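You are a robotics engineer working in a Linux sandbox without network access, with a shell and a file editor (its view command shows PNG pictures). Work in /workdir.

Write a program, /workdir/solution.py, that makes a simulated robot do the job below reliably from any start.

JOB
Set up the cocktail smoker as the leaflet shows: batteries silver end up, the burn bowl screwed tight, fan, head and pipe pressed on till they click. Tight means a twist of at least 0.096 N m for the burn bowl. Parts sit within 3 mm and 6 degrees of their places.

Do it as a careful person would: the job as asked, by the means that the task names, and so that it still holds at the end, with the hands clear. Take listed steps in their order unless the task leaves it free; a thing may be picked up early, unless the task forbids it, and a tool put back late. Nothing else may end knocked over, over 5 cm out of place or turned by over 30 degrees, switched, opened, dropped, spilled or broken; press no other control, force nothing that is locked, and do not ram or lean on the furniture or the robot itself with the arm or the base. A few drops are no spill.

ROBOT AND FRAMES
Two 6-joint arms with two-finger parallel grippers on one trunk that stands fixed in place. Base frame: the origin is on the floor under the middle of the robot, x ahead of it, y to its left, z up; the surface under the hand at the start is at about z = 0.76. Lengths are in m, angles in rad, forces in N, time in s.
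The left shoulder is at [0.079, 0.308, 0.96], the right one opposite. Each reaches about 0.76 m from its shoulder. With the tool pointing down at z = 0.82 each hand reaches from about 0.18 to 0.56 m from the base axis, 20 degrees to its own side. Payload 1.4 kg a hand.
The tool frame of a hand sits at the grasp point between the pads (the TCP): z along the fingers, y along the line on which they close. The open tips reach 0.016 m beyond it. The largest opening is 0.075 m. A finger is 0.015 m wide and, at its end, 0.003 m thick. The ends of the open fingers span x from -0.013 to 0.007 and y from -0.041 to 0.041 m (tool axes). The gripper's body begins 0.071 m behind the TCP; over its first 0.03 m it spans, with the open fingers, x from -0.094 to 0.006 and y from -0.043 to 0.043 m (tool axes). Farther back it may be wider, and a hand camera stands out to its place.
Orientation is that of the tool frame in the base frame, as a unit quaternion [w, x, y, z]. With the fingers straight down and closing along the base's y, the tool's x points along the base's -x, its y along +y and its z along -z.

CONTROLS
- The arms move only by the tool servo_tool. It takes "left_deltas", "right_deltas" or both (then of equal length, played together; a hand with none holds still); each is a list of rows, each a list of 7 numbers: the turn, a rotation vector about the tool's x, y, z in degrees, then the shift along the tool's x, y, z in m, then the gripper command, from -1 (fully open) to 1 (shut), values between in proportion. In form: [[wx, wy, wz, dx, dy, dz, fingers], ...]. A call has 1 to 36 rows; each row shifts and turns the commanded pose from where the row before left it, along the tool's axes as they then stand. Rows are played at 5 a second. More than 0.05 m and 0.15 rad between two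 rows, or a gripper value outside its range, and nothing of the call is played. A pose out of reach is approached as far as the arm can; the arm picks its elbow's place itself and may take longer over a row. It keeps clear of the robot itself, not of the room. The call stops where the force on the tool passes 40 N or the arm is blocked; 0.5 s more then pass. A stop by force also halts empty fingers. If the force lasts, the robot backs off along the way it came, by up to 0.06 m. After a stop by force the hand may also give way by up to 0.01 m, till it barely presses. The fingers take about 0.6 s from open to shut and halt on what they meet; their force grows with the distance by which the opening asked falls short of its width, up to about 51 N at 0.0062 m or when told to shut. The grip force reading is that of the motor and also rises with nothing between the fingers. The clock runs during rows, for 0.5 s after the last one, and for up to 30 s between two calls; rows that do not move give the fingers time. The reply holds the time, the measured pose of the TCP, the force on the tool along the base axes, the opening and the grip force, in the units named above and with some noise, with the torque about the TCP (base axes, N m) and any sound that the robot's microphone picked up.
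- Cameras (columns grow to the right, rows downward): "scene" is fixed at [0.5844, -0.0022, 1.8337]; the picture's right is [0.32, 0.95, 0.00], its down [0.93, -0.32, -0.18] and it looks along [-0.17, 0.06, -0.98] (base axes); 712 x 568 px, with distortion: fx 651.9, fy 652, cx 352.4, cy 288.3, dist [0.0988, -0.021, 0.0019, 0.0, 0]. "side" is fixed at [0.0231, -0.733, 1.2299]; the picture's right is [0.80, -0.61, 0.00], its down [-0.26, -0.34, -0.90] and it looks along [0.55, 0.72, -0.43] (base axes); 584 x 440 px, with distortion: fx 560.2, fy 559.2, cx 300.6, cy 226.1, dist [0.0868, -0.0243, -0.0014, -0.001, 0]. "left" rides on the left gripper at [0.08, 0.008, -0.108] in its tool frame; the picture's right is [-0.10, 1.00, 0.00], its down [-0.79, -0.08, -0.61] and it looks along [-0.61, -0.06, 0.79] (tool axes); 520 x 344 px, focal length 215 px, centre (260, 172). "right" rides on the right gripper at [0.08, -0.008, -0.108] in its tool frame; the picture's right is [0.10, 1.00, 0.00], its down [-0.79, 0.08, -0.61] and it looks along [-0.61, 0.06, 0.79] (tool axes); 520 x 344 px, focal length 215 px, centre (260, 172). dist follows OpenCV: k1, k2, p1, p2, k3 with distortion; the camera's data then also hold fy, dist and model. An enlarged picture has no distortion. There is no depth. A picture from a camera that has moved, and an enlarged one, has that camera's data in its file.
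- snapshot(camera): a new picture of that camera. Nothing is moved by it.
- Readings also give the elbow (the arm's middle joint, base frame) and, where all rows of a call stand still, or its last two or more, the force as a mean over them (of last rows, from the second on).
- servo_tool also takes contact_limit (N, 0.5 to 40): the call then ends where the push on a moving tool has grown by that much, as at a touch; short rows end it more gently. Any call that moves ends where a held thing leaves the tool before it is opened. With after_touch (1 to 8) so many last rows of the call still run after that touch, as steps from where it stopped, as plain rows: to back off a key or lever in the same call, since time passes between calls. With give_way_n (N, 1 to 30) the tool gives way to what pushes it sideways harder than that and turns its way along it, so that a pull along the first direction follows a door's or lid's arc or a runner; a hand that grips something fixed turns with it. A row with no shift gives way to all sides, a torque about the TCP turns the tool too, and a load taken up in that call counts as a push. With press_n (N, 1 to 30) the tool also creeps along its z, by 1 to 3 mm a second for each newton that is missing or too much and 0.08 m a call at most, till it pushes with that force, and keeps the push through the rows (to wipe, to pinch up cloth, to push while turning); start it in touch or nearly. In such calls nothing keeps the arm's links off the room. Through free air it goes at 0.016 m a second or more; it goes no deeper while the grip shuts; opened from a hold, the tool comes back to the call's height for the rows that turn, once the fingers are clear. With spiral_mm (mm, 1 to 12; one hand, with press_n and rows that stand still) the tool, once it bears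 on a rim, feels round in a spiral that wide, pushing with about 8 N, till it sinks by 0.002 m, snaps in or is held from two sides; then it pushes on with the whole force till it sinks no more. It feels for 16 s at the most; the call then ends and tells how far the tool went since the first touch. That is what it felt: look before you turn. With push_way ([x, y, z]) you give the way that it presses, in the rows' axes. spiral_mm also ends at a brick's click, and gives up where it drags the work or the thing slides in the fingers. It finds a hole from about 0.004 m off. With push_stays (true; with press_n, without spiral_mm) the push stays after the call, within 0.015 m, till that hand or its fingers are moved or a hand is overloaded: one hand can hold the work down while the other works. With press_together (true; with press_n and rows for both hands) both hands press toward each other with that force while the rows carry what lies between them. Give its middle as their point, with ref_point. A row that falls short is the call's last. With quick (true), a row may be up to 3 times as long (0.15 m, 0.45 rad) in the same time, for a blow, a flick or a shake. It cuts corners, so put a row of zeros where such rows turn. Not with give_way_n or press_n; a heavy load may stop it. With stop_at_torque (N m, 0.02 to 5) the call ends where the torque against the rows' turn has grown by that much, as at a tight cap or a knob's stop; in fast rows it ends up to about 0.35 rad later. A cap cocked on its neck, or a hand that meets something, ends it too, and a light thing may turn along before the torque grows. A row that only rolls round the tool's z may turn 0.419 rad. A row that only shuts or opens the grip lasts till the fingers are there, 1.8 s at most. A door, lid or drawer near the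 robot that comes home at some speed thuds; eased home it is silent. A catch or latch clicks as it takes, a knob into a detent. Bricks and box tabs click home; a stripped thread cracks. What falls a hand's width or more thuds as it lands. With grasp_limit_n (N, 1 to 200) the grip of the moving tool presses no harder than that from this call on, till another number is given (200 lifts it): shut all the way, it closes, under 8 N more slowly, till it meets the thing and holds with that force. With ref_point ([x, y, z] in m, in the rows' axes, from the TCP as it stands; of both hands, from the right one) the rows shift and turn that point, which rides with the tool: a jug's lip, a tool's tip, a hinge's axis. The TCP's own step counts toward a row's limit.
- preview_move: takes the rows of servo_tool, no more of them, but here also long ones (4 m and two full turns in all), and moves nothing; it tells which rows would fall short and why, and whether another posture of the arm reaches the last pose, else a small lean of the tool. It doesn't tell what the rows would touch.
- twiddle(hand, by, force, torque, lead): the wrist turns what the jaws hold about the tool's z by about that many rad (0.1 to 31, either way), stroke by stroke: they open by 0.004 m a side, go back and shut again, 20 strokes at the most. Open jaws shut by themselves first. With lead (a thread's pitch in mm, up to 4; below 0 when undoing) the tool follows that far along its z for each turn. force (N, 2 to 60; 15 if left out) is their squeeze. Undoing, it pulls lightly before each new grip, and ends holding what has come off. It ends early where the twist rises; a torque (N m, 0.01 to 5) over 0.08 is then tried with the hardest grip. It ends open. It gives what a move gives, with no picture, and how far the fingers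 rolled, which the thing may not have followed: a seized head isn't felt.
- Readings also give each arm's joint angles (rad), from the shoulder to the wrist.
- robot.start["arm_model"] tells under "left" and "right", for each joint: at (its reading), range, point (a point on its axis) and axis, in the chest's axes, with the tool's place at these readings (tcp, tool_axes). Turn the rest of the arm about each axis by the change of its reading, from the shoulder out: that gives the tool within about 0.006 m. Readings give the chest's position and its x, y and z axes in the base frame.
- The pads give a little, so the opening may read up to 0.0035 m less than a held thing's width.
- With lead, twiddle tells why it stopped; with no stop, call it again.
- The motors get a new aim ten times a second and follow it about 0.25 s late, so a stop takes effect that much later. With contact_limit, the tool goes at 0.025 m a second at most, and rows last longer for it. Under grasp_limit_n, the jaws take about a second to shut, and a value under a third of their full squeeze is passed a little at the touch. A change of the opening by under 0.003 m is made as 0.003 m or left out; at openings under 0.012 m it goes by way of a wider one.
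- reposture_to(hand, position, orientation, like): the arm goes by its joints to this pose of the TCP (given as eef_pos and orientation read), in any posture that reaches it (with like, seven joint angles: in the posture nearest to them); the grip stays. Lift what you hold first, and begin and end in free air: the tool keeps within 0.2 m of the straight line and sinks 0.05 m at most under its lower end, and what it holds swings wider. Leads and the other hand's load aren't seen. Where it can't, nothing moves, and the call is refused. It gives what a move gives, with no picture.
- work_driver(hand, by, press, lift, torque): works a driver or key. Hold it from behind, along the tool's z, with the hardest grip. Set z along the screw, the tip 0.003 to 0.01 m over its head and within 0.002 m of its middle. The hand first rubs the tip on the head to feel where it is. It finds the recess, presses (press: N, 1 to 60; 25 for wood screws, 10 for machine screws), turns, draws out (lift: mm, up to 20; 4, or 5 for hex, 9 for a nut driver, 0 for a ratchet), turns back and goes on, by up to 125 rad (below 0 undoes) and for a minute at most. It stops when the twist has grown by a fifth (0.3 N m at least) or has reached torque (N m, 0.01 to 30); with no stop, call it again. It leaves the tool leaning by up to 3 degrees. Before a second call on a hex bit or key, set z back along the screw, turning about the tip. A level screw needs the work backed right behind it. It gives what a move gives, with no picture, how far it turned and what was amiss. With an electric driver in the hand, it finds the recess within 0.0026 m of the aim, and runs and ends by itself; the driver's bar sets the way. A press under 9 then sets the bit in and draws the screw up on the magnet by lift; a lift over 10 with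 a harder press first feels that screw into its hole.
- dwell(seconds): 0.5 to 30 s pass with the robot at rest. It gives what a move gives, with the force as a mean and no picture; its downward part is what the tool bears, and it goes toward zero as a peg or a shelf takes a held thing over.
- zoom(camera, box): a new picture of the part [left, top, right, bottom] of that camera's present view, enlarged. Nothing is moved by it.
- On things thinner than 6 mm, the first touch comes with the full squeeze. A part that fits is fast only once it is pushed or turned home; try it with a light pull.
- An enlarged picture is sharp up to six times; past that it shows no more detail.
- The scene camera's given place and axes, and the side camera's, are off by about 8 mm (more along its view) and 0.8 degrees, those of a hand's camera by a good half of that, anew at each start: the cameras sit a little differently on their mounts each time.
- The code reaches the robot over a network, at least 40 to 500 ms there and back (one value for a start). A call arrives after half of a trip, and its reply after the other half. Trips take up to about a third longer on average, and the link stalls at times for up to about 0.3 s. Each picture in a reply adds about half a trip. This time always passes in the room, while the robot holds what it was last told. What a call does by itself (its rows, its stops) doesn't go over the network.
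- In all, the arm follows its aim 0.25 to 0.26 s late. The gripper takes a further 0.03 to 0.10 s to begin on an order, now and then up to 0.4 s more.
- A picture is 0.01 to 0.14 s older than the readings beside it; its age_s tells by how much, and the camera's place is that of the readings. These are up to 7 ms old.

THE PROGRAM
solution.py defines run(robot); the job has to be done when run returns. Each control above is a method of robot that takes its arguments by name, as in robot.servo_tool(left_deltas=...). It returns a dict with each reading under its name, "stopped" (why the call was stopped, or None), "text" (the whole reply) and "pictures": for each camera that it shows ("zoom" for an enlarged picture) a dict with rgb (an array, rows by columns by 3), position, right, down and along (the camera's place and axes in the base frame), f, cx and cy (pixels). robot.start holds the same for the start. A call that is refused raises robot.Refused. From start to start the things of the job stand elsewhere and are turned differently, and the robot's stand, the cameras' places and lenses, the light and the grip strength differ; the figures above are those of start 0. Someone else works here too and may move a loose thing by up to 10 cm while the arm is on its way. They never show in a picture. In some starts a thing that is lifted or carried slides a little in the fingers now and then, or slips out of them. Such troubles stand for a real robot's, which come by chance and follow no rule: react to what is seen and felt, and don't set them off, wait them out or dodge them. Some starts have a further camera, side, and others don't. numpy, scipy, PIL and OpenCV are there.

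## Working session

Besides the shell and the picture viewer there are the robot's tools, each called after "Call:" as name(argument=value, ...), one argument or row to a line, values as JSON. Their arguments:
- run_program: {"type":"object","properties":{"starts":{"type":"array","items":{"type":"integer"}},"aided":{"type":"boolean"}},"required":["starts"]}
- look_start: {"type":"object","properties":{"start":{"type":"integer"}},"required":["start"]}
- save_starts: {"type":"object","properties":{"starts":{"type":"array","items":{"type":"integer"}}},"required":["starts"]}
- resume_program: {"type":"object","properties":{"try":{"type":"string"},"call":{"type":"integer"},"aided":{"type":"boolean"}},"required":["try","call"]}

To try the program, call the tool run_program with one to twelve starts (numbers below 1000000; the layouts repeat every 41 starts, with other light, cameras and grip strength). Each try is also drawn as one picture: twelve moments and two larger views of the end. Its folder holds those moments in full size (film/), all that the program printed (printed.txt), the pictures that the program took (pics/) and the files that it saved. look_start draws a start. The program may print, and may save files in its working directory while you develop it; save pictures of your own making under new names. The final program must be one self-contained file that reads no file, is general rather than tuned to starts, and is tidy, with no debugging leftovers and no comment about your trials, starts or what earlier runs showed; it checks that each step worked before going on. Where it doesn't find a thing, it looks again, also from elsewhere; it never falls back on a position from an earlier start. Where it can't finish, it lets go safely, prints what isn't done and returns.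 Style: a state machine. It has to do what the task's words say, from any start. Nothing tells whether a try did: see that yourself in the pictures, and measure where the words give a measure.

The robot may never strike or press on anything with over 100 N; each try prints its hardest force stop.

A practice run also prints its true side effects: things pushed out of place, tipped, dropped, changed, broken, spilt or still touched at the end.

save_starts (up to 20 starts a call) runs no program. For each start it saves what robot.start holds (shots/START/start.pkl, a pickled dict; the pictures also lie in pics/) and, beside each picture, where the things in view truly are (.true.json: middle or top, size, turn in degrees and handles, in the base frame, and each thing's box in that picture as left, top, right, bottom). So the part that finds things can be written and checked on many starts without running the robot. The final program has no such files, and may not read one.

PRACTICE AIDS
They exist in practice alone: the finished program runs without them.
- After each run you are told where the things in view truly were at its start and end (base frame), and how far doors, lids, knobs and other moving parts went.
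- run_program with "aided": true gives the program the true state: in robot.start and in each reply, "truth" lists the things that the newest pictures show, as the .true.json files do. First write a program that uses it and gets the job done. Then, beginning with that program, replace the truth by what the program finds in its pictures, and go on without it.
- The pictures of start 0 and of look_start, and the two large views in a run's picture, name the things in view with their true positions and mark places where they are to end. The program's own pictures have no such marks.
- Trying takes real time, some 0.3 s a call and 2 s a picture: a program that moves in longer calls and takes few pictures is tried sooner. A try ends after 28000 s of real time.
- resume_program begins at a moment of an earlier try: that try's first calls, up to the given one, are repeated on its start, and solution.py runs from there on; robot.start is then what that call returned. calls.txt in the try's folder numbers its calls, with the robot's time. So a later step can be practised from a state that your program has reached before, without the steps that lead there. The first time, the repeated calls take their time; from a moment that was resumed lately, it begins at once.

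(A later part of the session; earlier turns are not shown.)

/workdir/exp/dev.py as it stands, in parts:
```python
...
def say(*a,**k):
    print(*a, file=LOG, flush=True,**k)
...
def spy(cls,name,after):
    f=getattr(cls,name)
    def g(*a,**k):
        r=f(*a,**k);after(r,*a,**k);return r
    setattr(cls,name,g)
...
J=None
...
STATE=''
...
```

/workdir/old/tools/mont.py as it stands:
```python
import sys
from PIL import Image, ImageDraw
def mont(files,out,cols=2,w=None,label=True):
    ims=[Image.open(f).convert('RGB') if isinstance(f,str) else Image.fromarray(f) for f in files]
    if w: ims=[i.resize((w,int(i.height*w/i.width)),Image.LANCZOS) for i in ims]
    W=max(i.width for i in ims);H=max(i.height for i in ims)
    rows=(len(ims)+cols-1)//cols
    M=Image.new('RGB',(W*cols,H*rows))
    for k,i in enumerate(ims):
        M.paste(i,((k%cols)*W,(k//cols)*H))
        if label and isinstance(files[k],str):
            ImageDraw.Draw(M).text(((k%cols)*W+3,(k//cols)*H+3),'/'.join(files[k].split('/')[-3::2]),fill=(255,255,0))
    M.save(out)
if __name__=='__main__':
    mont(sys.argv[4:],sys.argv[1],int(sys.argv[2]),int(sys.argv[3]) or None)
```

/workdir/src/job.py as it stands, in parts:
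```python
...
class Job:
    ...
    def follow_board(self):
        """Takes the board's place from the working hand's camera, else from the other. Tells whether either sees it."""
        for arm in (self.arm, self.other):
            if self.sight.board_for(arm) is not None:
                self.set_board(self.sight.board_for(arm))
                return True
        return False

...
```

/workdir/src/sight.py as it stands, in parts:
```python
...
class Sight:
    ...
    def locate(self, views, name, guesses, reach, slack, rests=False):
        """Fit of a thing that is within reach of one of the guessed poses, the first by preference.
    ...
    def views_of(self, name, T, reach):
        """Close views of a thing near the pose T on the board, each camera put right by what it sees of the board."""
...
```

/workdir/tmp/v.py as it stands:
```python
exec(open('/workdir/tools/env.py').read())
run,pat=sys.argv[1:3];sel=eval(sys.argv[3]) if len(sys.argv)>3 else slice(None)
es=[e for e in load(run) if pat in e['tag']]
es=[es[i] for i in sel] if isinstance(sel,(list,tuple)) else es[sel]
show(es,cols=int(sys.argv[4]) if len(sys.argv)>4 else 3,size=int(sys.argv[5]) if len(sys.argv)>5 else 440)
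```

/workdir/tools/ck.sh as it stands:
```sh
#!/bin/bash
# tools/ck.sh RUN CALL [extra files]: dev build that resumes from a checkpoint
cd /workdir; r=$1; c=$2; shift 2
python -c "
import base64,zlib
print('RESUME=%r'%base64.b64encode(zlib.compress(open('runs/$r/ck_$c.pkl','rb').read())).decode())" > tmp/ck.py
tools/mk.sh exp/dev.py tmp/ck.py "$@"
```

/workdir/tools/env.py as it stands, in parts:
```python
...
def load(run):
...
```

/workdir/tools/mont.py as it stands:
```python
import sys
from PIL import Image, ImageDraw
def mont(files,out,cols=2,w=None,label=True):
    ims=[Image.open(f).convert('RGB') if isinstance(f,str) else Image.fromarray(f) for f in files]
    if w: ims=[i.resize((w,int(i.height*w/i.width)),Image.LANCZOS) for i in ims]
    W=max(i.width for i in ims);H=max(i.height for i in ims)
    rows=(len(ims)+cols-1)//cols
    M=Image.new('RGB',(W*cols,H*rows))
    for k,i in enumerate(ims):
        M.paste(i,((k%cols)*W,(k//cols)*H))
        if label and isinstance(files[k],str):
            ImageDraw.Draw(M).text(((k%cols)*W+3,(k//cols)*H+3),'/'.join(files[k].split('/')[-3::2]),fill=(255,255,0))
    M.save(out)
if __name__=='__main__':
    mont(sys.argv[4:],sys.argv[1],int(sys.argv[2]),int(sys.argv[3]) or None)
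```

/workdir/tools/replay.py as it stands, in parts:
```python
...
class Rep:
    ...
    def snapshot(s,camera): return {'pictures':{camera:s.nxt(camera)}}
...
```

```bash
cd /workdir && ls shots | head -3; ls shots/0 shots/0/pics | head -20; python - <<'E'
import json,glob
f=sorted(glob.glob('/workdir/shots/0/**/*.true.json',recursive=True))[0]
d=json.load(open(f))
for t in (d if isinstance(d,list) else d.get('things',d)): 
    if 'dome' in str(t) or 'pipe' in str(t): print(t)
E
ls exp; cat tools/env.py
```

```text
0
1
10
shots/0:
pics
start.pkl

shots/0/pics:
000_left.json
000_left.png
000_left.true.json
000_right.json
000_right.png
000_right.true.json
000_scene.json
000_scene.png
000_scene.true.json
000_side.json
000_side.png
000_side.true.json
{'name': 'smoke dome', 'centre': [0.651, 0.307, 0.825], 'size': [0.11, 0.11, 0.13], 'yaw': -105.0, 'tilt': 0, 'foot_top_z': [0.76, 0.89], 'box': [210, 227, 260, 294]}
{'name': 'smoke pipe', 'centre': [0.623, -0.338, 0.815], 'size': [0.132, 0.01, 0.083], 'yaw': 72.0, 'tilt': 0, 'foot_top_z': [0.774, 0.857], 'box': [0, 260, 11, 272]}
dev.py
drop.py
drop2.py
e20.py
e21.py
e30.py
e4.py
e5.py
e6.py
e7.py
e8.py
icetest.py
only.py
prev.py
wedge.py
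import pickle,time,os,sys,json
for f in open('/workdir/src/ORDER').read().split():
    exec(compile(open('/workdir/src/'+f+'.py').read(),f+'.py','exec'))
sys.path.insert(0,'/workdir/tools')
from mont import mont
np.set_printoptions(precision=2,suppress=True,linewidth=200)
def draw(view,items,crop=None,size=None,pad=25):
    """items: (shape,T,colour)"""
    trs=[(view.trace(s,T),c) for s,T,c in items]
    im=np.uint8(np.clip(view.rgb,0,255));o=np.zeros(2);k=1
    if crop is not None:
        px=np.vstack([trs[i][0].pixels for i in crop])
        if len(px):
            c=(px.min(0)+px.max(0))/2;r=(px.max(0)-px.min(0)).max()/2+pad
            o=np.maximum(c-r,0).astype(int);e=(c+r).astype(int);im=im[o[1]:e[1],o[0]:e[0]]
    if size:
        k=size/max(im.shape[:2]);im=cv2.resize(im,None,fx=k,fy=k,interpolation=cv2.INTER_CUBIC if k>1 else cv2.INTER_AREA)
    im=np.ascontiguousarray(im)
    for t,c in trs:
        for p in t.pixels:
            q=np.round((p-o+.5)*k-.5).astype(int)
            if 0<=q[0]<im.shape[1]-1 and 0<=q[1]<im.shape[0]-1: im[q[1]:q[1]+2,q[0]:q[0]+2]=c
    return im
NAMES={'oak pellet':'pellet','rocks glass':'glass','ice ball':'ice','smoke dome':'dome','fan wheel':'fan','smoker head':'head','burn bowl':'bowl','smoke pipe':'pipe','ice mould':'mould','smoker board':'board','leaflet':'leaflet'}
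def true_poses(truth):
    out={};nb=0
    for t in truth:
        n=NAMES.get(t['name'])
        if t['name']=='battery': n=('first battery','second battery')[nb];nb+=1
        if t['name']=='parts holder': n='rack' if t['size'][2]<.04 else 'stand'
        if n is None or 'centre' not in t: continue
        out[n]=pose(rz(np.radians(t['yaw']+(180 if n=='stand' else 0))),[*t['centre'][:2],t['foot_top_z'][0]])
    if 'rack' not in out and 'pellet' in out: out['rack']=out['pellet']@shift(-52,0,-14)
    if 'stand' not in out and 'pipe' in out: out['stand']=out['pipe']@shift(0,0,-14)
    return out
def load(run):
    out=[];f=open(f'/workdir/runs/{run}/views.pkl','rb')
    while f.peek(1): out+=pickle.load(f)
    for e in out:
        vs=[]
        for p in e['views']:
            v=View(p,p['camera']);v.blockers=[(SHAPES[n] if n in SHAPES else hand_shape(n),T) for n,T in p['blockers']];vs.append(v)
        e['views']=vs
    return out
def show(entries,out='tmp/a.png',cols=3,size=520,pick=None):
    ims=[]
    for e in entries:
        for k,v in enumerate(e['views']):
            if pick is None or k in pick:
                im=draw(v,[(SHAPES[n] if n in SHAPES else finger_shape(n),T,c) for (n,T),c in zip(e['fits'],[(255,0,255),(0,255,0),(0,255,255)])],None,size)
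                im=np.ascontiguousarray(im[::-1,::-1]);cv2.putText(im,e['tag'],(3,14),0,.5,(255,255,0),1);ims.append(im)
    mont(ims,out,cols)
def per_edge(pairs,shape,label=''):
    """pairs: (view,T)"""
    import copy
    for k,e in enumerate(shape.edges):
        s=copy.copy(shape);s.edges=[e];sup=[];off=[];sup0=[]
        for v,T in pairs:
            b=v.blockers;v.blockers=[x for x in b if x[0] is not shape];t=v.trace(s,T);v.blockers=b
            if not len(t.pixels): continue
            o,w=v.edges_near(t,5);l=np.minimum(w*2,1)*np.exp(-.5*(o/1.2)**2);sup+=list(l.max(1))
            j=(w*np.exp(-.5*(o/3)**2)).argmax(1);i=np.arange(len(j));ok=w[i,j]>.2;off+=list((o[i,j]/t.scale*1e3)[ok])
            o,w=v.edges_near(t._replace(tints=t.tints*0),5);sup0+=list((np.minimum(w*2,1)*np.exp(-.5*(o/1.2)**2)).max(1))
        p=e[0](np.array([100,-200,200.]))[0]
        if sup: print(label,k,'z %.1f..%.1f x %.0f..%.0f'%(p[:,2].min(),p[:,2].max(),p[:,0].min(),p[:,0].max()),e[1],'n',len(sup),'sup %.2f plain %.2f'%(np.mean(sup),np.mean(sup0)),'off',np.percentile(off,[25,50,75]) if off else '')
```

```bash
cd /workdir && cp -r src old/src_052 && cat > exp/truthlog.py <<'E'

def tell_truth(a,tag):
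    r=a.link.robot.robot.snapshot(camera='scene')
    say('      TRUTH',tag,*['%s %s yaw %s tilt %s z %s;'%(t['name'][-4:],t['centre'],t['yaw'],t['tilt'],t['foot_top_z']) for t in r.get('truth',[]) if t['name'] in('smoke dome','smoke pipe','smoker board')])
spy(Arm,'play',lambda r,a,aims,**k:STATE in('insert','press','release','poke') and a is J.arm and tell_truth(a,STATE))
spy(Job,'carry',lambda r,j:(tell_truth(j.arm,'carry'),j.follow_board(),j.sight.locate(j.sight.views_of('dome',j.places['dome'],0.008),'dome',[j.places['dome']],0.008,2)))
E
tools/ck.sh 052_start140 770 exp/truthlog.py && sed -n '/def views_of/,/def prospect/p' src/sight.py
```

```text
    def views_of(self, name, T, reach):
        """Close views of a thing near the pose T on the board, each camera put right by what it sees of the board."""
        views = []
        for arm in self.room.arms.values():
            if self.board_for(arm) is not None:
                change = self.room.places["board"] @ inv(self.board_for(arm))
                views.append(self.look(arm, apply(inv(change) @ T, SHAPES[name].points), reach))
                views[-1].camera = change @ arm.camera
        return views

    def fit_fingers(self, arm, views):
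        """Finds the camera's mount from views of the fingers, taken at the present opening."""
        shape, prior = finger_shape(arm.width), inv(arm.given_mount)
        for view in views:
            view.camera, view.blockers = np.eye(4), []
        cov = adjoint(arm.given_mount) @ spread(0.6, (4, 4, 8)) @ adjoint(arm.given_mount).T
        poses = [moved(prior, depth * unit(prior[:3, 3])) for depth in np.linspace(-0.028, 0.028, 15)]
        starts = [T for view in views for T in sweep(view, shape, poses, 0.018, 0.8 * MM)]
        fit = best_fit([refine(views, shape, T, cov, 0.003, prior, 4) for T in starts])
        if fit.support > 0.45:
            self.fingers[arm.hand] = fit.pose, fit.cov + spread(0.1, 0.2)
        else:
            self.fingers[arm.hand] = prior, cov
        return fit

    def calibrate(self, arm):
        """Views the board from several sides to find the arm's joint offsets. Tells whether enough views fitted."""
        finger_views, count = [], 0
        arm.opening = 44.0
        for spec in BOARD_VIEWS:
            T = self.vantage(arm, apply(self.room.places["board"], [-0.03 * SIDE[arm.hand], 0, 0.03]), *spec)
            if count == 5 or T is None:
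                continue
            self.room.travel(arm, T, 0.04)
            fit = self.fit_board(arm, 0.07 if count == 0 else 0.035 if count == 1 else 0.015)
            finger_views.append(self.look(arm, apply(arm.tool, finger_shape(arm.width).points), 0.003))
            if fit.support > 0.6:
                count += 1
                self.sightings.append((arm, arm.joints - arm.offsets, inv(fit.pose) @ arm.camera))
                self.solve()
        self.fit_fingers(arm, finger_views)
        self.solve()
        return count >= 3

    def calibrate_scene(self):
        view = self.look(self.scene, apply(self.room.places["board"], self.landmark.points), 0.06)
        self.register(view)
        self.scene.mount = view.camera

    def solve(self):
        """Joint offsets, camera mounts and board pose that explain all sightings of the board."""
        arms = list(self.room.arms.values())
        board = self.room.places["board"]
        priors = [self.fingers.get(arm.hand, (inv(arm.given_mount), spread(0.6, 4))) for arm in arms]
        weights = [np.linalg.cholesky(np.linalg.inv(cov)).T for _, cov in priors]

        def unpack(x):
            mounts = [inv(tool @ twist(m)) for (tool, _), m in zip(priors, x[15:].reshape(2, 6))]
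            return board @ pose(rz(x[0]), [x[1], x[2], 0]), x[3:15].reshape(2, 6), mounts

        def misses(x):
            B, offsets, mounts = unpack(x)
            out = [x[:3] / [0.015, 0.015, 0.015], x[3:15] / 0.08, weights[0] @ x[15:21], weights[1] @ x[21:]]
            for arm, q, camera in self.sightings:
                k = arms.index(arm)
                miss = untwist(inv(fk(arm.hand, q + offsets[k]) @ mounts[k]) @ B @ camera)
                out += [np.degrees(miss[:3]) / 0.2, miss[3:] / (0.7 * MM)]
            return np.concatenate(out)

        B, offsets, mounts = unpack(least_squares(misses, np.zeros(27), loss="soft_l1", f_scale=2, x_scale=0.01).x)
        for arm, offset, mount in zip(arms, offsets, mounts):
            arm.offsets, arm.mount = offset, mount
        change = B @ inv(board)
        self.room.places.update({name: change @ T for name, T in self.room.places.items()})
```

```bash
cd /workdir && cat src/sight.py
```

```text
# ---------------------------------------------------------------- seeing

Search = namedtuple("Search", "span step grain least shunned last", defaults=((), None))
SEARCHES = {"rack": Search(360, 8, 4, 0.55), "first battery": Search(1, 1, 1.2, 0.55),
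            "second battery": Search(1, 1, 1.2, 0.55), "pellet": Search(1, 1, 1.2, 0.6), "stand": Search(360, 8, 4, 0.5),
            "pipe": Search(360, 5, 2, 0.55), "head": Search(360, 12, 3, 0.55), "fan": Search(36, 12, 1.5, 0.6),
            "bowl": Search(1, 1, 1.5, 0.55), "mould": Search(1, 1, 2, 0.6), "ice": Search(1, 1, 1.5, 0.55),
            "dome": Search(1, 1, 3, 0.53), "glass": Search(1, 1, 2, 0.42)}
TURNS = {"fan": (-9, 0, 9, 18), "head": (-8, -4, 0, 4, 8), "pipe": (-6, -3, 0, 3, 6), "stand": (-6, -3, 0, 3, 6)}
LOOKOUTS = ((0.33, 0.3, 1.05, 0.4), (0.33, 0.14, 1.02, 0.2), (0.44, 0.36, 1.0, 0.5), (0.27, 0.32, 1.0, 0.1))
BOARD_VIEWS = ((10, 0, 0.16, 0.17), (25, 30, 0.12, 0.15), (20, -40, 0.12, 0.16), (30, 0, 0.08, 0.14),
               (0, 0, 0.22, 0.14), (5, 25, 0.2, 0.2), (35, -20, 0.1, 0.19))


def upright(T):
    return T[2, 2] > 0.7


class Sight:
    """Takes pictures, finds the things in them, and calibrates the arms."""

    def __init__(self, link, room):
        self.link, self.room = link, room
        self.scene, self.landmark = Eye(link, "scene"), SHAPES["board"]
        self.sightings, self.fingers, self.boards, self.outset, self.changes = [], {}, {}, None, None

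    def overview(self, eye, count):
        """A camera's whole view, put together from count by count enlarged parts."""
        boxes = [np.r_[np.maximum(eye.frame * at / count - 4, 0), np.minimum(eye.frame * (at + 1) / count + 4, eye.frame)]
                 for at in corners(range(count), range(count))]
        return View(mosaic([eye.picture(box) for box in boxes]), eye.camera)

    def look(self, eye, points=None, margin=0.0):
        """A view from a camera, enlarged on the points if there are any."""
        box = None
        if points is not None:
            c = apply(inv(eye.camera), points)
            depth = np.maximum(c[:, 2:], 0.03)
            pixels, pad = eye.centre + eye.f * c[:, :2] / depth, eye.f * margin / depth.min()
            low, high = np.clip([pixels.min(0) - pad, pixels.max(0) + pad], 0, eye.frame)
            half = eye.frame / 2 * np.clip(((high - low) / eye.frame).max(), 1 / 6, 1)
            middle = np.clip((low + high) / 2, half, eye.frame - half)
            box = np.r_[middle - half, middle + half]
        view = View(eye.picture(box), eye.camera)
        view.blockers = list(self.room.bodies().values())
        return view

    def prospect(self, arm, T, *hands):
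        """The view, without a picture, that a hand would have at the tool pose T, past these other hands."""
        view = View({"rgb": np.zeros((*arm.frame[::-1], 0)), "f": arm.f, "cx": arm.centre[0], "cy": arm.centre[1]},
                    T @ arm.mount)
        view.blockers = [*self.room.standing().values(), *hands]
        return view

    def overviews(self, first):
        """Views of the table, one after another: from the scene camera, then from the hands, first one first."""
        arms = sorted(self.room.arms.values(), key=lambda arm: arm is not first)
        for arm in arms:
            self.room.park(arm)
        view = self.overview(self.scene, 3)
        if self.outset is None:
            self.outset = view.detail
        self.changes = view.changes(self.outset)
        yield view
        for lookout, arm in product(LOOKOUTS, arms):
            if not arm.load:
                arm.opening = OPEN
                self.room.hover(arm, *lookout)
                yield self.overview(arm, 3)

    def unchanged(self, shape, T):
        """Tells whether the scene camera has a good sight of where a shape would be, and all looks there as at the outset."""
        self.changes.blockers = list(self.room.standing().values())
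        return self.changes.share(shape, T) > 0.6 and self.changes.colours(self.changes.trace(shape, T).pixels).mean() < 0.5

    def spot(self, view, shape, search):
        """Best fit of a shape that stands on the table or on a ledge, clear of the other things and the shunned places.

        A fit counts for less the more of it is hidden. A thing that has been held may lean; it is sooner
        believed to be near where it was let go, and elsewhere only if something has changed there.
        """
        reach = np.clip((view.eye[2] - TABLE) * (0.09 if search.span > 1 else 0.055), 0.03, 0.1)
        spots = corners(np.arange(0.26 + reach, 0.82, 2 * reach), np.arange(-0.55 + reach, 0.58, 2 * reach), [TABLE])
        spots = spots[view.inside(view.project(spots), -0.1 * view.size.max())]
        poses = [pose(rz(a), p) for a in np.radians(np.arange(0, search.span, search.step)) for p in spots]
        view.blockers = others = list(self.room.bodies().values())
        feet = [T[:2, 3] for name, T in self.room.places.items() if name in PARTS]

        def strayed(T):
            return 0 if search.last is None else np.linalg.norm((T - search.last)[:2, 3])

        def grounded(T):
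            T = moved(T, (view.eye - T[:3, 3]) * (self.room.ground(shape, T[:3, 3], view.eye) - TABLE) / (view.eye[2] - TABLE))
            free = (all(np.linalg.norm(T[:2, 3] - place[:2]) > max(0.7 * shape.box[1, 0], 0.02) for place in search.shunned)
                    and all(np.linalg.norm(T[:2, 3] - foot) > 0.016 for foot in feet)
                    and not (strayed(T) > 0.04 and self.unchanged(shape, T))
                    and self.room.clearance(apply(T, shape.points), others) > -0.015
                    and self.room.clearance(apply(T, [shape.middle]), others) > 0)
            return T if free and view.share(shape, T) > 0.4 else None

        def weighed(T, lean):
            fit = refine([view], shape, T, spread((lean, lean, 6), (6, 6, 2)), 0.006, rounds=4)
            share = view.share(shape, fit.pose)
            margin = fit.support * (share > 0.4) - 0.3 * (1 - share) ** 2 - 0.08 * (lean > 1) - search.least
            return fit._replace(support=search.least + margin / (1 + (strayed(T) / 0.3) ** 2))

        found = sweep(view, shape, poses, 1.45 * reach, search.grain * MM, best=8, grounded=grounded)
        return best_fit([weighed(T, lean) for T in found for lean in ([0.3] if search.last is None else [0.3, 5])])

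    def register(self, view):
        """Puts a view's camera right by the board, and places the board if it is missing. Tells whether it is seen."""
        places, search = self.room.places, Search(360, 6, 5, 0.55)
        known = places.pop("board", None)
        B = self.spot(view, self.landmark, search).pose
        starts = [moved(B, (view.eye - B[:3, 3]) * part) for part in np.linspace(-0.045, 0.045, 7)]
        fit = best_fit([refine([view], self.landmark, T, spread(1, 15), 0.004, rounds=4) for T in starts])
        if fit.support > search.least:
            known = on_ground(fit.pose, TABLE) if known is None else known
            view.camera = known @ inv(fit.pose) @ view.camera
        if known is not None:
            places["board"] = known
        return fit.support > search.least

    def survey(self, view, layouts, margin, **hints):
        """Places the things of whichever layout fits a view from above best, if by more than the margin so far.

        Gives the margin by which their best fit has passed.
        """
        name, places = next(iter(layouts[0])), self.room.places
        found = {member: places.pop(member) for member in layouts[0] if member in places}
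        view = view.matte() if name == "pipe" else view
        view.maps.clear()
        for layout in layouts:
            search = SEARCHES[name]._replace(**hints)
            if abs(layout[name][2, 2]) < 0.7 and search.span < 360:
                search = search._replace(span=360, step=12, least=0.6)
            shape = Shape.joined([(SHAPES[member], at) for member, at in layout.items()])
            fit = self.spot(view, shape, search)
            if fit.support - search.least > margin:
                T = on_ground(fit.pose, self.room.ground(shape, fit.pose[:3, 3], view.eye))
                found, margin = {member: T @ at for member, at in layout.items()}, fit.support - search.least
        places.update(found)
        return margin

    def vantage(self, arm, target, tilt, swing, back, up):
        """Tool pose that lies back from and above the target, or None if the arm can't be there."""
        heading = bearing(arm.hand, target) + np.radians(swing) * np.array([0.6, 1])
        T = pose(tool_axes(heading[1], np.radians(tilt)), target + up * UP - back * rz(heading[0])[:, 0])
        free = arm.slack(ik(arm.hand, T)) > 0.12 and self.room.gauge(arm, OPEN)(T) > 0.035
        return T if free else None

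    def post(self, arm, worker, tools, staying):
        """The tool pose from which a hand best sees the board and the load of the working hand at its tool poses.

        Poses near the present one are worth so much more as staying says. None if there is no room anywhere.
        """
        shape, hand = SHAPES[worker.load], hand_shape(round(OPEN))
        target = apply(np.mean(tools, 0) @ worker.hold, shape.middle)
        across = unit(target - (tools[-1] @ worker.mount)[:3, 3])

        def worth(T):
            views = [self.prospect(arm, T, (hand, T), (hand_shape(round(worker.width)), tool)) for tool in tools]
            seen = sum(view.share(shape, tool @ worker.hold) for view, tool in zip(views, tools))
            ray = target - views[0].eye
            return (seen + views[-1].share(self.landmark, self.room.places["board"])
                    + np.linalg.norm(np.cross(across, unit(ray))) - 2 * np.linalg.norm(ray)
                    + staying * (gap(arm.tool, T)[0] < 0.001 + 0.05 * (staying < 0)))

        specs = product((25, 45), -SIDE[arm.hand] * np.array([-15, 0, 15, 30, 45]), (0.19, 0.24, 0.29), (0.07, 0.13))
        posts = [T for T in (arm.tool, *(self.vantage(arm, target, *spec) for spec in specs)) if T is not None
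                 and self.room.clearance(apply(T, hand_skin(round(OPEN))), [(hand, tool) for tool in tools]) > 0.025]
        return max(posts, key=worth, default=None)

    def fit_board(self, arm, reach):
        """Fit of the board, within reach of its known place, as this hand's camera sees it."""
        shape, B = self.landmark, self.room.places["board"]
        views = [self.look(arm)]
        rolls = np.radians(np.arange(-9, 10, 3)) if reach > 0.02 else [0.0]
        axis = unit(B[:3, 3] - views[0].eye)
        found = sweep(views[0], shape, [turned(B, rot(axis * a), B[:3, 3]) for a in rolls], reach, 2 * MM)
        B = best_fit([refine(views, shape, T, spread(4, 10), 0.008, rounds=4) for T in found] or
                     [Fit(B, None, 0, 0, 0)]).pose
        for xs, height in (((45, 120), 85), ((-115, -10), 25)):
            views.append(self.look(arm, apply(B, corners(xs, (-35, 35), (15, height)) * MM), 0.005))
        return refine(views, shape, B, spread(4, 10), 0.004)

    def locate(self, views, name, guesses, reach, slack, rests=False):
        """Fit of a thing that is within reach of one of the guessed poses, the first by preference.

        It may lean off that pose by about slack degrees. If it rests on something, it is about as high as guessed.
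        A single view is searched at several depths.
        """
        shape, cov, fits = SHAPES[name], spread((slack, slack, 5), 4), []
        for T in guesses:
            middle, poses = apply(T, shape.middle), [T @ pose(rz(a)) for a in np.radians(TURNS.get(name, [0]))]
            if rests and not upright(T):
                poses += [turned(T, rz(a), middle) for a in (-0.12, -0.06, 0.06, 0.12)]
            rays = [way * unit(views[0].eye - middle) for way in (1, -1) if len(views) == 1]
            poses += [moved(S, 0.8 * reach * ray * [1, 1, not rests]) for S, ray in product(poses, rays)]
            starts = [S for view in views
                      for S in sweep(view, shape, poses, reach, 0.8 * MM, 2 + len(rays), copy if rests else None)]
            fit = best_fit([refine(views, shape, S, cov, 0.002, rounds=4) for S in (T, *starts)])
            starts = [moved(fit.pose, 0.005 * ray) for ray in rays]
            fits.append(best_fit([fit] + [refine(views, shape, S, cov, 0.002, rounds=4) for S in starts]))
        most = max(fit.count for fit in fits) or 1
        return max(fits, key=lambda fit: fit.support * np.cbrt(fit.count / most) + 0.04 * (fit is fits[0]))

    def board_for(self, arm):
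        """Where this hand's camera has the board, or None if it sees too little of it."""
        known = self.boards.get(arm)
        if known is None or max(gap(known[0], arm.camera)) > 0.0005:
            fits = (self.fit_board(arm, reach) for reach in (0.012, 0.11))
            sound = (fit.pose for fit in fits if fit.support > 0.5 and np.sqrt(np.diag(fit.cov)[3:]).max() < MM)
            self.boards[arm] = arm.camera, next(sound, None)
        return self.boards[arm][1]

    def views_of(self, name, T, reach):
        """Close views of a thing near the pose T on the board, each camera put right by what it sees of the board."""
        views = []
        for arm in self.room.arms.values():
            if self.board_for(arm) is not None:
                change = self.room.places["board"] @ inv(self.board_for(arm))
                views.append(self.look(arm, apply(inv(change) @ T, SHAPES[name].points), reach))
                views[-1].camera = change @ arm.camera
        return views

    def fit_fingers(self, arm, views):
        """Finds the camera's mount from views of the fingers, taken at the present opening."""
        shape, prior = finger_shape(arm.width), inv(arm.given_mount)
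        for view in views:
            view.camera, view.blockers = np.eye(4), []
        cov = adjoint(arm.given_mount) @ spread(0.6, (4, 4, 8)) @ adjoint(arm.given_mount).T
        poses = [moved(prior, depth * unit(prior[:3, 3])) for depth in np.linspace(-0.028, 0.028, 15)]
        starts = [T for view in views for T in sweep(view, shape, poses, 0.018, 0.8 * MM)]
        fit = best_fit([refine(views, shape, T, cov, 0.003, prior, 4) for T in starts])
        if fit.support > 0.45:
            self.fingers[arm.hand] = fit.pose, fit.cov + spread(0.1, 0.2)
        else:
            self.fingers[arm.hand] = prior, cov
        return fit

    def calibrate(self, arm):
        """Views the board from several sides to find the arm's joint offsets. Tells whether enough views fitted."""
        finger_views, count = [], 0
        arm.opening = 44.0
        for spec in BOARD_VIEWS:
            T = self.vantage(arm, apply(self.room.places["board"], [-0.03 * SIDE[arm.hand], 0, 0.03]), *spec)
            if count == 5 or T is None:
                continue
            self.room.travel(arm, T, 0.04)
            fit = self.fit_board(arm, 0.07 if count == 0 else 0.035 if count == 1 else 0.015)
            finger_views.append(self.look(arm, apply(arm.tool, finger_shape(arm.width).points), 0.003))
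            if fit.support > 0.6:
                count += 1
                self.sightings.append((arm, arm.joints - arm.offsets, inv(fit.pose) @ arm.camera))
                self.solve()
        self.fit_fingers(arm, finger_views)
        self.solve()
        return count >= 3

    def calibrate_scene(self):
        view = self.look(self.scene, apply(self.room.places["board"], self.landmark.points), 0.06)
        self.register(view)
        self.scene.mount = view.camera

    def solve(self):
        """Joint offsets, camera mounts and board pose that explain all sightings of the board."""
        arms = list(self.room.arms.values())
        board = self.room.places["board"]
        priors = [self.fingers.get(arm.hand, (inv(arm.given_mount), spread(0.6, 4))) for arm in arms]
        weights = [np.linalg.cholesky(np.linalg.inv(cov)).T for _, cov in priors]

        def unpack(x):
            mounts = [inv(tool @ twist(m)) for (tool, _), m in zip(priors, x[15:].reshape(2, 6))]
            return board @ pose(rz(x[0]), [x[1], x[2], 0]), x[3:15].reshape(2, 6), mounts

        def misses(x):
            B, offsets, mounts = unpack(x)
            out = [x[:3] / [0.015, 0.015, 0.015], x[3:15] / 0.08, weights[0] @ x[15:21], weights[1] @ x[21:]]
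            for arm, q, camera in self.sightings:
                k = arms.index(arm)
                miss = untwist(inv(fk(arm.hand, q + offsets[k]) @ mounts[k]) @ B @ camera)
                out += [np.degrees(miss[:3]) / 0.2, miss[3:] / (0.7 * MM)]
            return np.concatenate(out)

        B, offsets, mounts = unpack(least_squares(misses, np.zeros(27), loss="soft_l1", f_scale=2, x_scale=0.01).x)
        for arm, offset, mount in zip(arms, offsets, mounts):
            arm.offsets, arm.mount = offset, mount
        change = B @ inv(board)
        self.room.places.update({name: change @ T for name, T in self.room.places.items()})
```

Call:
resume_program(
  try="052_start140",
  call=770,
  aided=true,
)

```text
start 140: the program ran to its end; ended at 1529 s after 65 calls; force stops 0; side effects: none; picture: runs/053_start140/film.png
truly, at the start (base frame, m): battery middle [0.53, -0.182, 0.799], turned -68.0 degrees; battery middle [0.549, -0.23, 0.799], turned -68.0 degrees; oak pellet middle [0.569, -0.279, 0.789], turned -68.0 degrees; rocks glass middle [0.474, 0.214, 0.792], turned -92.0 degrees; ice ball middle [0.423, 0.319, 0.783], turned -89.0 degrees; smoke dome middle [0.608, 0.31, 0.825], turned -86.0 degrees; fan wheel middle [0.374, -0.101, 0.767], turned -122.0 degrees; smoker head middle [0.423, -0.252, 0.782], turned -89.0 degrees; burn bowl middle [0.389, -0.378, 0.773], turned -82.0 degrees; smoke pipe middle [0.655, -0.318, 0.815], turned 90.0 degrees; saucer middle [0.212, -0.818, 0.93], turned 179.0 degrees; smoker board middle [0.548, 0.024, 0.806], turned -91.0 degrees; ice mould middle [0.423, 0.319, 0.765], turned -89.0 degrees; shot glass middle [0.027, -0.823, 0.95], turned 179.0 degrees; top left island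 unit drawer middle [-0.026, -0.739, 0.783], slid to 0.0 (shut 0.0, open 0.475); hibiscus bottle middle [0.527, -0.704, 0.793], turned 2.0 degrees
truly, at the end (base frame, m): battery middle [0.556, -0.041, 0.829], turned -53.0 degrees; battery middle [0.536, -0.04, 0.829], turned -50.0 degrees; oak pellet middle [0.545, -0.078, 0.89], turned -49.0 degrees; rocks glass middle [0.55, 0.084, 0.812], turned -114.0 degrees; ice ball middle [0.551, 0.085, 0.81], turned -120.0 degrees; smoke dome middle [0.548, 0.084, 0.846], turned -103.0 degrees; fan wheel middle [0.545, -0.072, 0.849], turned -145.0 degrees; smoker head middle [0.545, -0.06, 0.857], turned -92.0 degrees; burn bowl middle [0.545, -0.078, 0.876], turned 101.0 degrees; smoke pipe middle [0.546, 0.024, 0.905], turned -90.0 degrees; ice mould middle [0.423, 0.319, 0.765], turned -89.0 degrees; saucer middle [0.212, -0.818, 0.93], turned 179.0 degrees; shot glass middle [0.027, -0.823, 0.95], turned 179.0 degrees
truly, parts that move: top left island unit drawer slides from 0 (shut) to 475 (open) mm: 0 at the start, 0 to 0 on the way, 0 at the end
The smoker is set up.
```

```bash
cd /workdir; cut -c1-250 runs/053_start140/log.txt | head -60
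```

```text
== carry ['pipe'] t 1430.9 real 2703 call 770
      TRUTH carry dome [0.549, 0.085, 0.845] yaw -103.0 tilt 0 z [0.78, 0.91]; pipe [0.543, 0.029, 0.941] yaw -90.0 tilt 3 z [0.898, 0.984]; oard [0.548, 0.022, 0.806] yaw -92.0 tilt 0 z [0.76, 0.852];
  set board [547.94  30.4  762.73] -90.6
  locate dome 0.68 219 moved [0.0 -1.0 0.9 deg | -0.7 -0.8 -0.6 mm] goal [0.0 -1.0 0.9 deg | -60.0 -0.8 -85.5 mm] 2
== align ['pipe'] t 1439.6 real 2752 call 780
  set board [547.94  30.4  762.73] -90.6
  locate pipe 0.72 235 moved [-1.3 -0.1 0.7 deg | -2.2 -4.8 -3.8 mm] goal [-2.4 -0.1 0.9 deg | -6.9 -5.6 33.2 mm] 2
  settle True [-0.11  0.34  0.3 ]
  locate pipe 0.76 218 moved [0.3 0.3 0.6 deg | -2.6 1.7 0.6 mm] goal [0.3 0.5 0.5 deg | -3.0 1.6 25.4 mm] 2
  settle True [ 0.17 -0.1   0.15]
  locate pipe 0.74 239 moved [-0.1 -0.2 -0.4 deg | 0.1 0.3 -0.6 mm] goal [-0.2 -0.2 -0.5 deg | 0.2 0.5 24.1 mm] 2
== insert ['pipe'] t 1472.6 real 2832 call 799
    play [-0.2 0.1 -0.4 deg | -0.1 -0.7 9.7 mm] F [0.18 0.14 1.92] M [0.02, -0.04, 0.01] w 9.0
      TRUTH insert dome [0.549, 0.085, 0.845] yaw -103.0 tilt 0 z [0.78, 0.91]; pipe [0.547, 0.022, 0.918] yaw -91.0 tilt 2 z [0.875, 0.961]; oard [0.548, 0.022, 0.806] yaw -92.0 tilt 0 z [0.76, 0.852];
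    play [0.6 -0.0 -0.0 deg | 0.2 0.7 9.6 mm] F [-1.2  0.4  2.6] M [0.05, 0.13, -0.1] w 9.0
      TRUTH insert dome [0.549, 0.084, 0.845] yaw -103.0 tilt 0 z [0.78, 0.91]; pipe [0.547, 0.022, 0.918] yaw -91.0 tilt 2 z [0.875, 0.961]; oard [0.548, 0.022, 0.806] yaw -92.0 tilt 0 z [0.76, 0.852];
== press ['pipe'] t 1481.7 real 2864 call 801
    play [0.7 0.4 -0.6 deg | 2.3 1.1 6.4 mm] F [-0.56  1.64  4.51] M [0.23, 0.02, -0.05] w 9.0
      TRUTH press dome [0.549, 0.084, 0.845] yaw -103.0 tilt 0 z [0.78, 0.911]; pipe [0.547, 0.021, 0.917] yaw -91.0 tilt 3 z [0.872, 0.961]; oard [0.548, 0.022, 0.806] yaw -92.0 tilt 0 z [0.76, 0.852];
    play [-0.1 0.2 -0.5 deg | 3.2 -1.4 -3.1 mm] F [-0.11  3.42  8.45] M [-0.01, 0.08, -0.23] w 9.0
      TRUTH press dome [0.548, 0.084, 0.846] yaw -103.0 tilt 1 z [0.779, 0.913]; pipe [0.546, 0.022, 0.908] yaw -90.0 tilt 3 z [0.864, 0.952]; oard [0.548, 0.022, 0.806] yaw -92.0 tilt 0 z [0.76, 0.852];
    play [-0.1 -0.2 -0.4 deg | 4.3 -2.1 -5.2 mm] F [-0.72  6.1  11.7 ] M [-0.03, 0.03, -0.11] w 9.0
      TRUTH press dome [0.548, 0.084, 0.847] yaw -103.0 tilt 2 z [0.779, 0.914]; pipe [0.546, 0.022, 0.908] yaw -90.0 tilt 2 z [0.864, 0.951]; oard [0.548, 0.022, 0.806] yaw -92.0 tilt 0 z [0.76, 0.852];
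    play [-0.2 -0.3 -0.7 deg | 5.7 -2.5 -6.7 mm] F [-0.4   7.48 15.25] M [-0.09, 0.03, -0.14] w 9.0
      TRUTH press dome [0.547, 0.084, 0.847] yaw -103.0 tilt 2 z [0.779, 0.914]; pipe [0.546, 0.022, 0.907] yaw -90.0 tilt 2 z [0.864, 0.951]; oard [0.548, 0.022, 0.806] yaw -92.0 tilt 0 z [0.76, 0.852];
    play [-0.4 -0.5 -0.6 deg | 6.3 -3.4 -9.2 mm] F [-1.19  8.99 19.01] M [-0.06, 0.08, -0.12] w 9.0
      TRUTH press dome [0.547, 0.084, 0.847] yaw -103.0 tilt 2 z [0.779, 0.914]; pipe [0.546, 0.023, 0.907] yaw -90.0 tilt 2 z [0.864, 0.95]; oard [0.548, 0.022, 0.806] yaw -92.0 tilt 0 z [0.76, 0.852];
   !! left None ['heard: snap']
    play [-0.8 -1.0 -0.1 deg | 6.0 -4.9 -13.8 mm] F [-3.8  10.89 21.99] M [-0.22, -0.07, -0.1] w 9.0
      TRUTH press dome [0.548, 0.084, 0.846] yaw -103.0 tilt 2 z [0.78, 0.913]; pipe [0.546, 0.024, 0.905] yaw -90.0 tilt 0 z [0.863, 0.946]; oard [0.548, 0.022, 0.806] yaw -92.0 tilt 0 z [0.76, 0.852];
    play [0.7 -1.0 1.4 deg | -0.9 0.7 -3.0 mm] F [ 1.  -1.   1.1] M [-0.26, 0.03, -0.12] w 9.0
      TRUTH press dome [0.548, 0.084, 0.846] yaw -103.0 tilt 2 z [0.78, 0.913]; pipe [0.546, 0.024, 0.905] yaw -90.0 tilt 0 z [0.863, 0.946]; oard [0.548, 0.022, 0.806] yaw -92.0 tilt 0 z [0.76, 0.852];
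    play [0.4 -1.1 1.7 deg | -1.2 0.2 -2.1 mm] F [ 0.3  0.7 -2.8] M [-0.1, -0.08, -0.03] w 9.0
      TRUTH press dome [0.548, 0.084, 0.846] yaw -103.0 tilt 2 z [0.78, 0.913]; pipe [0.546, 0.024, 0.905] yaw -90.0 tilt 0 z [0.863, 0.946]; oard [0.548, 0.022, 0.806] yaw -92.0 tilt 0 z [0.76, 0.852];
== release ['pipe'] t 1503.5 real 2997 call 809
      TRUTH release dome [0.548, 0.084, 0.846] yaw -103.0 tilt 2 z [0.78, 0.913]; pipe [0.546, 0.024, 0.905] yaw -90.0 tilt 0 z [0.863, 0.946]; oard [0.548, 0.022, 0.806] yaw -92.0 tilt 0 z [0.76, 0.852];
  grip (17.9, 200) 18.0 0.1
      TRUTH release dome [0.548, 0.084, 0.846] yaw -103.0 tilt 2 z [0.78, 0.913]; pipe [0.546, 0.024, 0.905] yaw -90.0 tilt 0 z [0.863, 0.946]; oard [0.548, 0.022, 0.806] yaw -92.0 tilt 0 z [0.76, 0.852];
== check ['pipe'] t 1508.5 real 3010 call 811
  grip (75.0,) 75.0 0.0
  locate pipe 0.75 259 moved [0.1 0.0 1.9 deg | -0.7 -1.7 -0.2 mm] goal [0.1 0.0 1.9 deg | -0.7 -1.7 -0.2 mm] 2
== finish [] t 1511.0 real 3027 call 820
peak MB 130 cpu 7.763020756
end
  first battery[0.0 0.0 0.0 deg | 62.6 10.2 43.7 mm]
  second battery[0.0 0.0 0.0 deg | 62.6 -10.2 43.7 mm]
  fan[0.0 0.0 0.0 deg | 94.0 0.0 82.0 mm]
  head[0.0 0.0 0.0 deg | 82.0 -0.0 73.7 mm]
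  bowl[0.0 0.0 0.0 deg | 100.0 0.0 103.0 mm]
  pellet[0.0 0.0 0.0 deg | 100.0 0.0 115.0 mm]
  glass[0.0 0.0 0.0 deg | -62.0 0.0 18.6 mm]
  ice[0.0 0.0 0.0 deg | -62.0 0.0 28.1 mm]
  dome[0.0 0.0 0.0 deg | -62.0 0.0 18.6 mm]
  pipe[0.0 0.0 0.0 deg | -2.7 -0.0 103.5 mm]
  board
  [547.94  30.4  760.  ]
```

```bash
cd /workdir && ls -la runs/053_start140 | grep -v ck_; python tmp/v.py 053_start140 '' '[0,3,4]' 2 800
```

```text
total 6976
drwxr-xr-x   4 agent agent    4096 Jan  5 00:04 .
drwxr-xr-x 176 agent agent    4096 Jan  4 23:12 ..
-rw-r--r--   1 agent agent   16998 Jan  1  1970 calls.txt
drwxr-xr-x   2 agent agent    4096 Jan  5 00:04 film
-rw-r--r--   1 agent agent 1483697 Jan  1  1970 film.png
-rw-r--r--   1 agent agent    5266 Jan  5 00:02 log.txt
drwxr-xr-x   2 agent agent    4096 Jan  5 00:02 pics
-rw-r--r--   1 agent agent      22 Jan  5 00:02 printed.txt
-rw-r--r--   1 agent agent  129950 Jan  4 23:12 solution.py
-rw-r--r--   1 agent agent    4393 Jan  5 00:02 trace.txt
-rw-r--r--   1 agent agent 5389427 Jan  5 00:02 views.pkl
```

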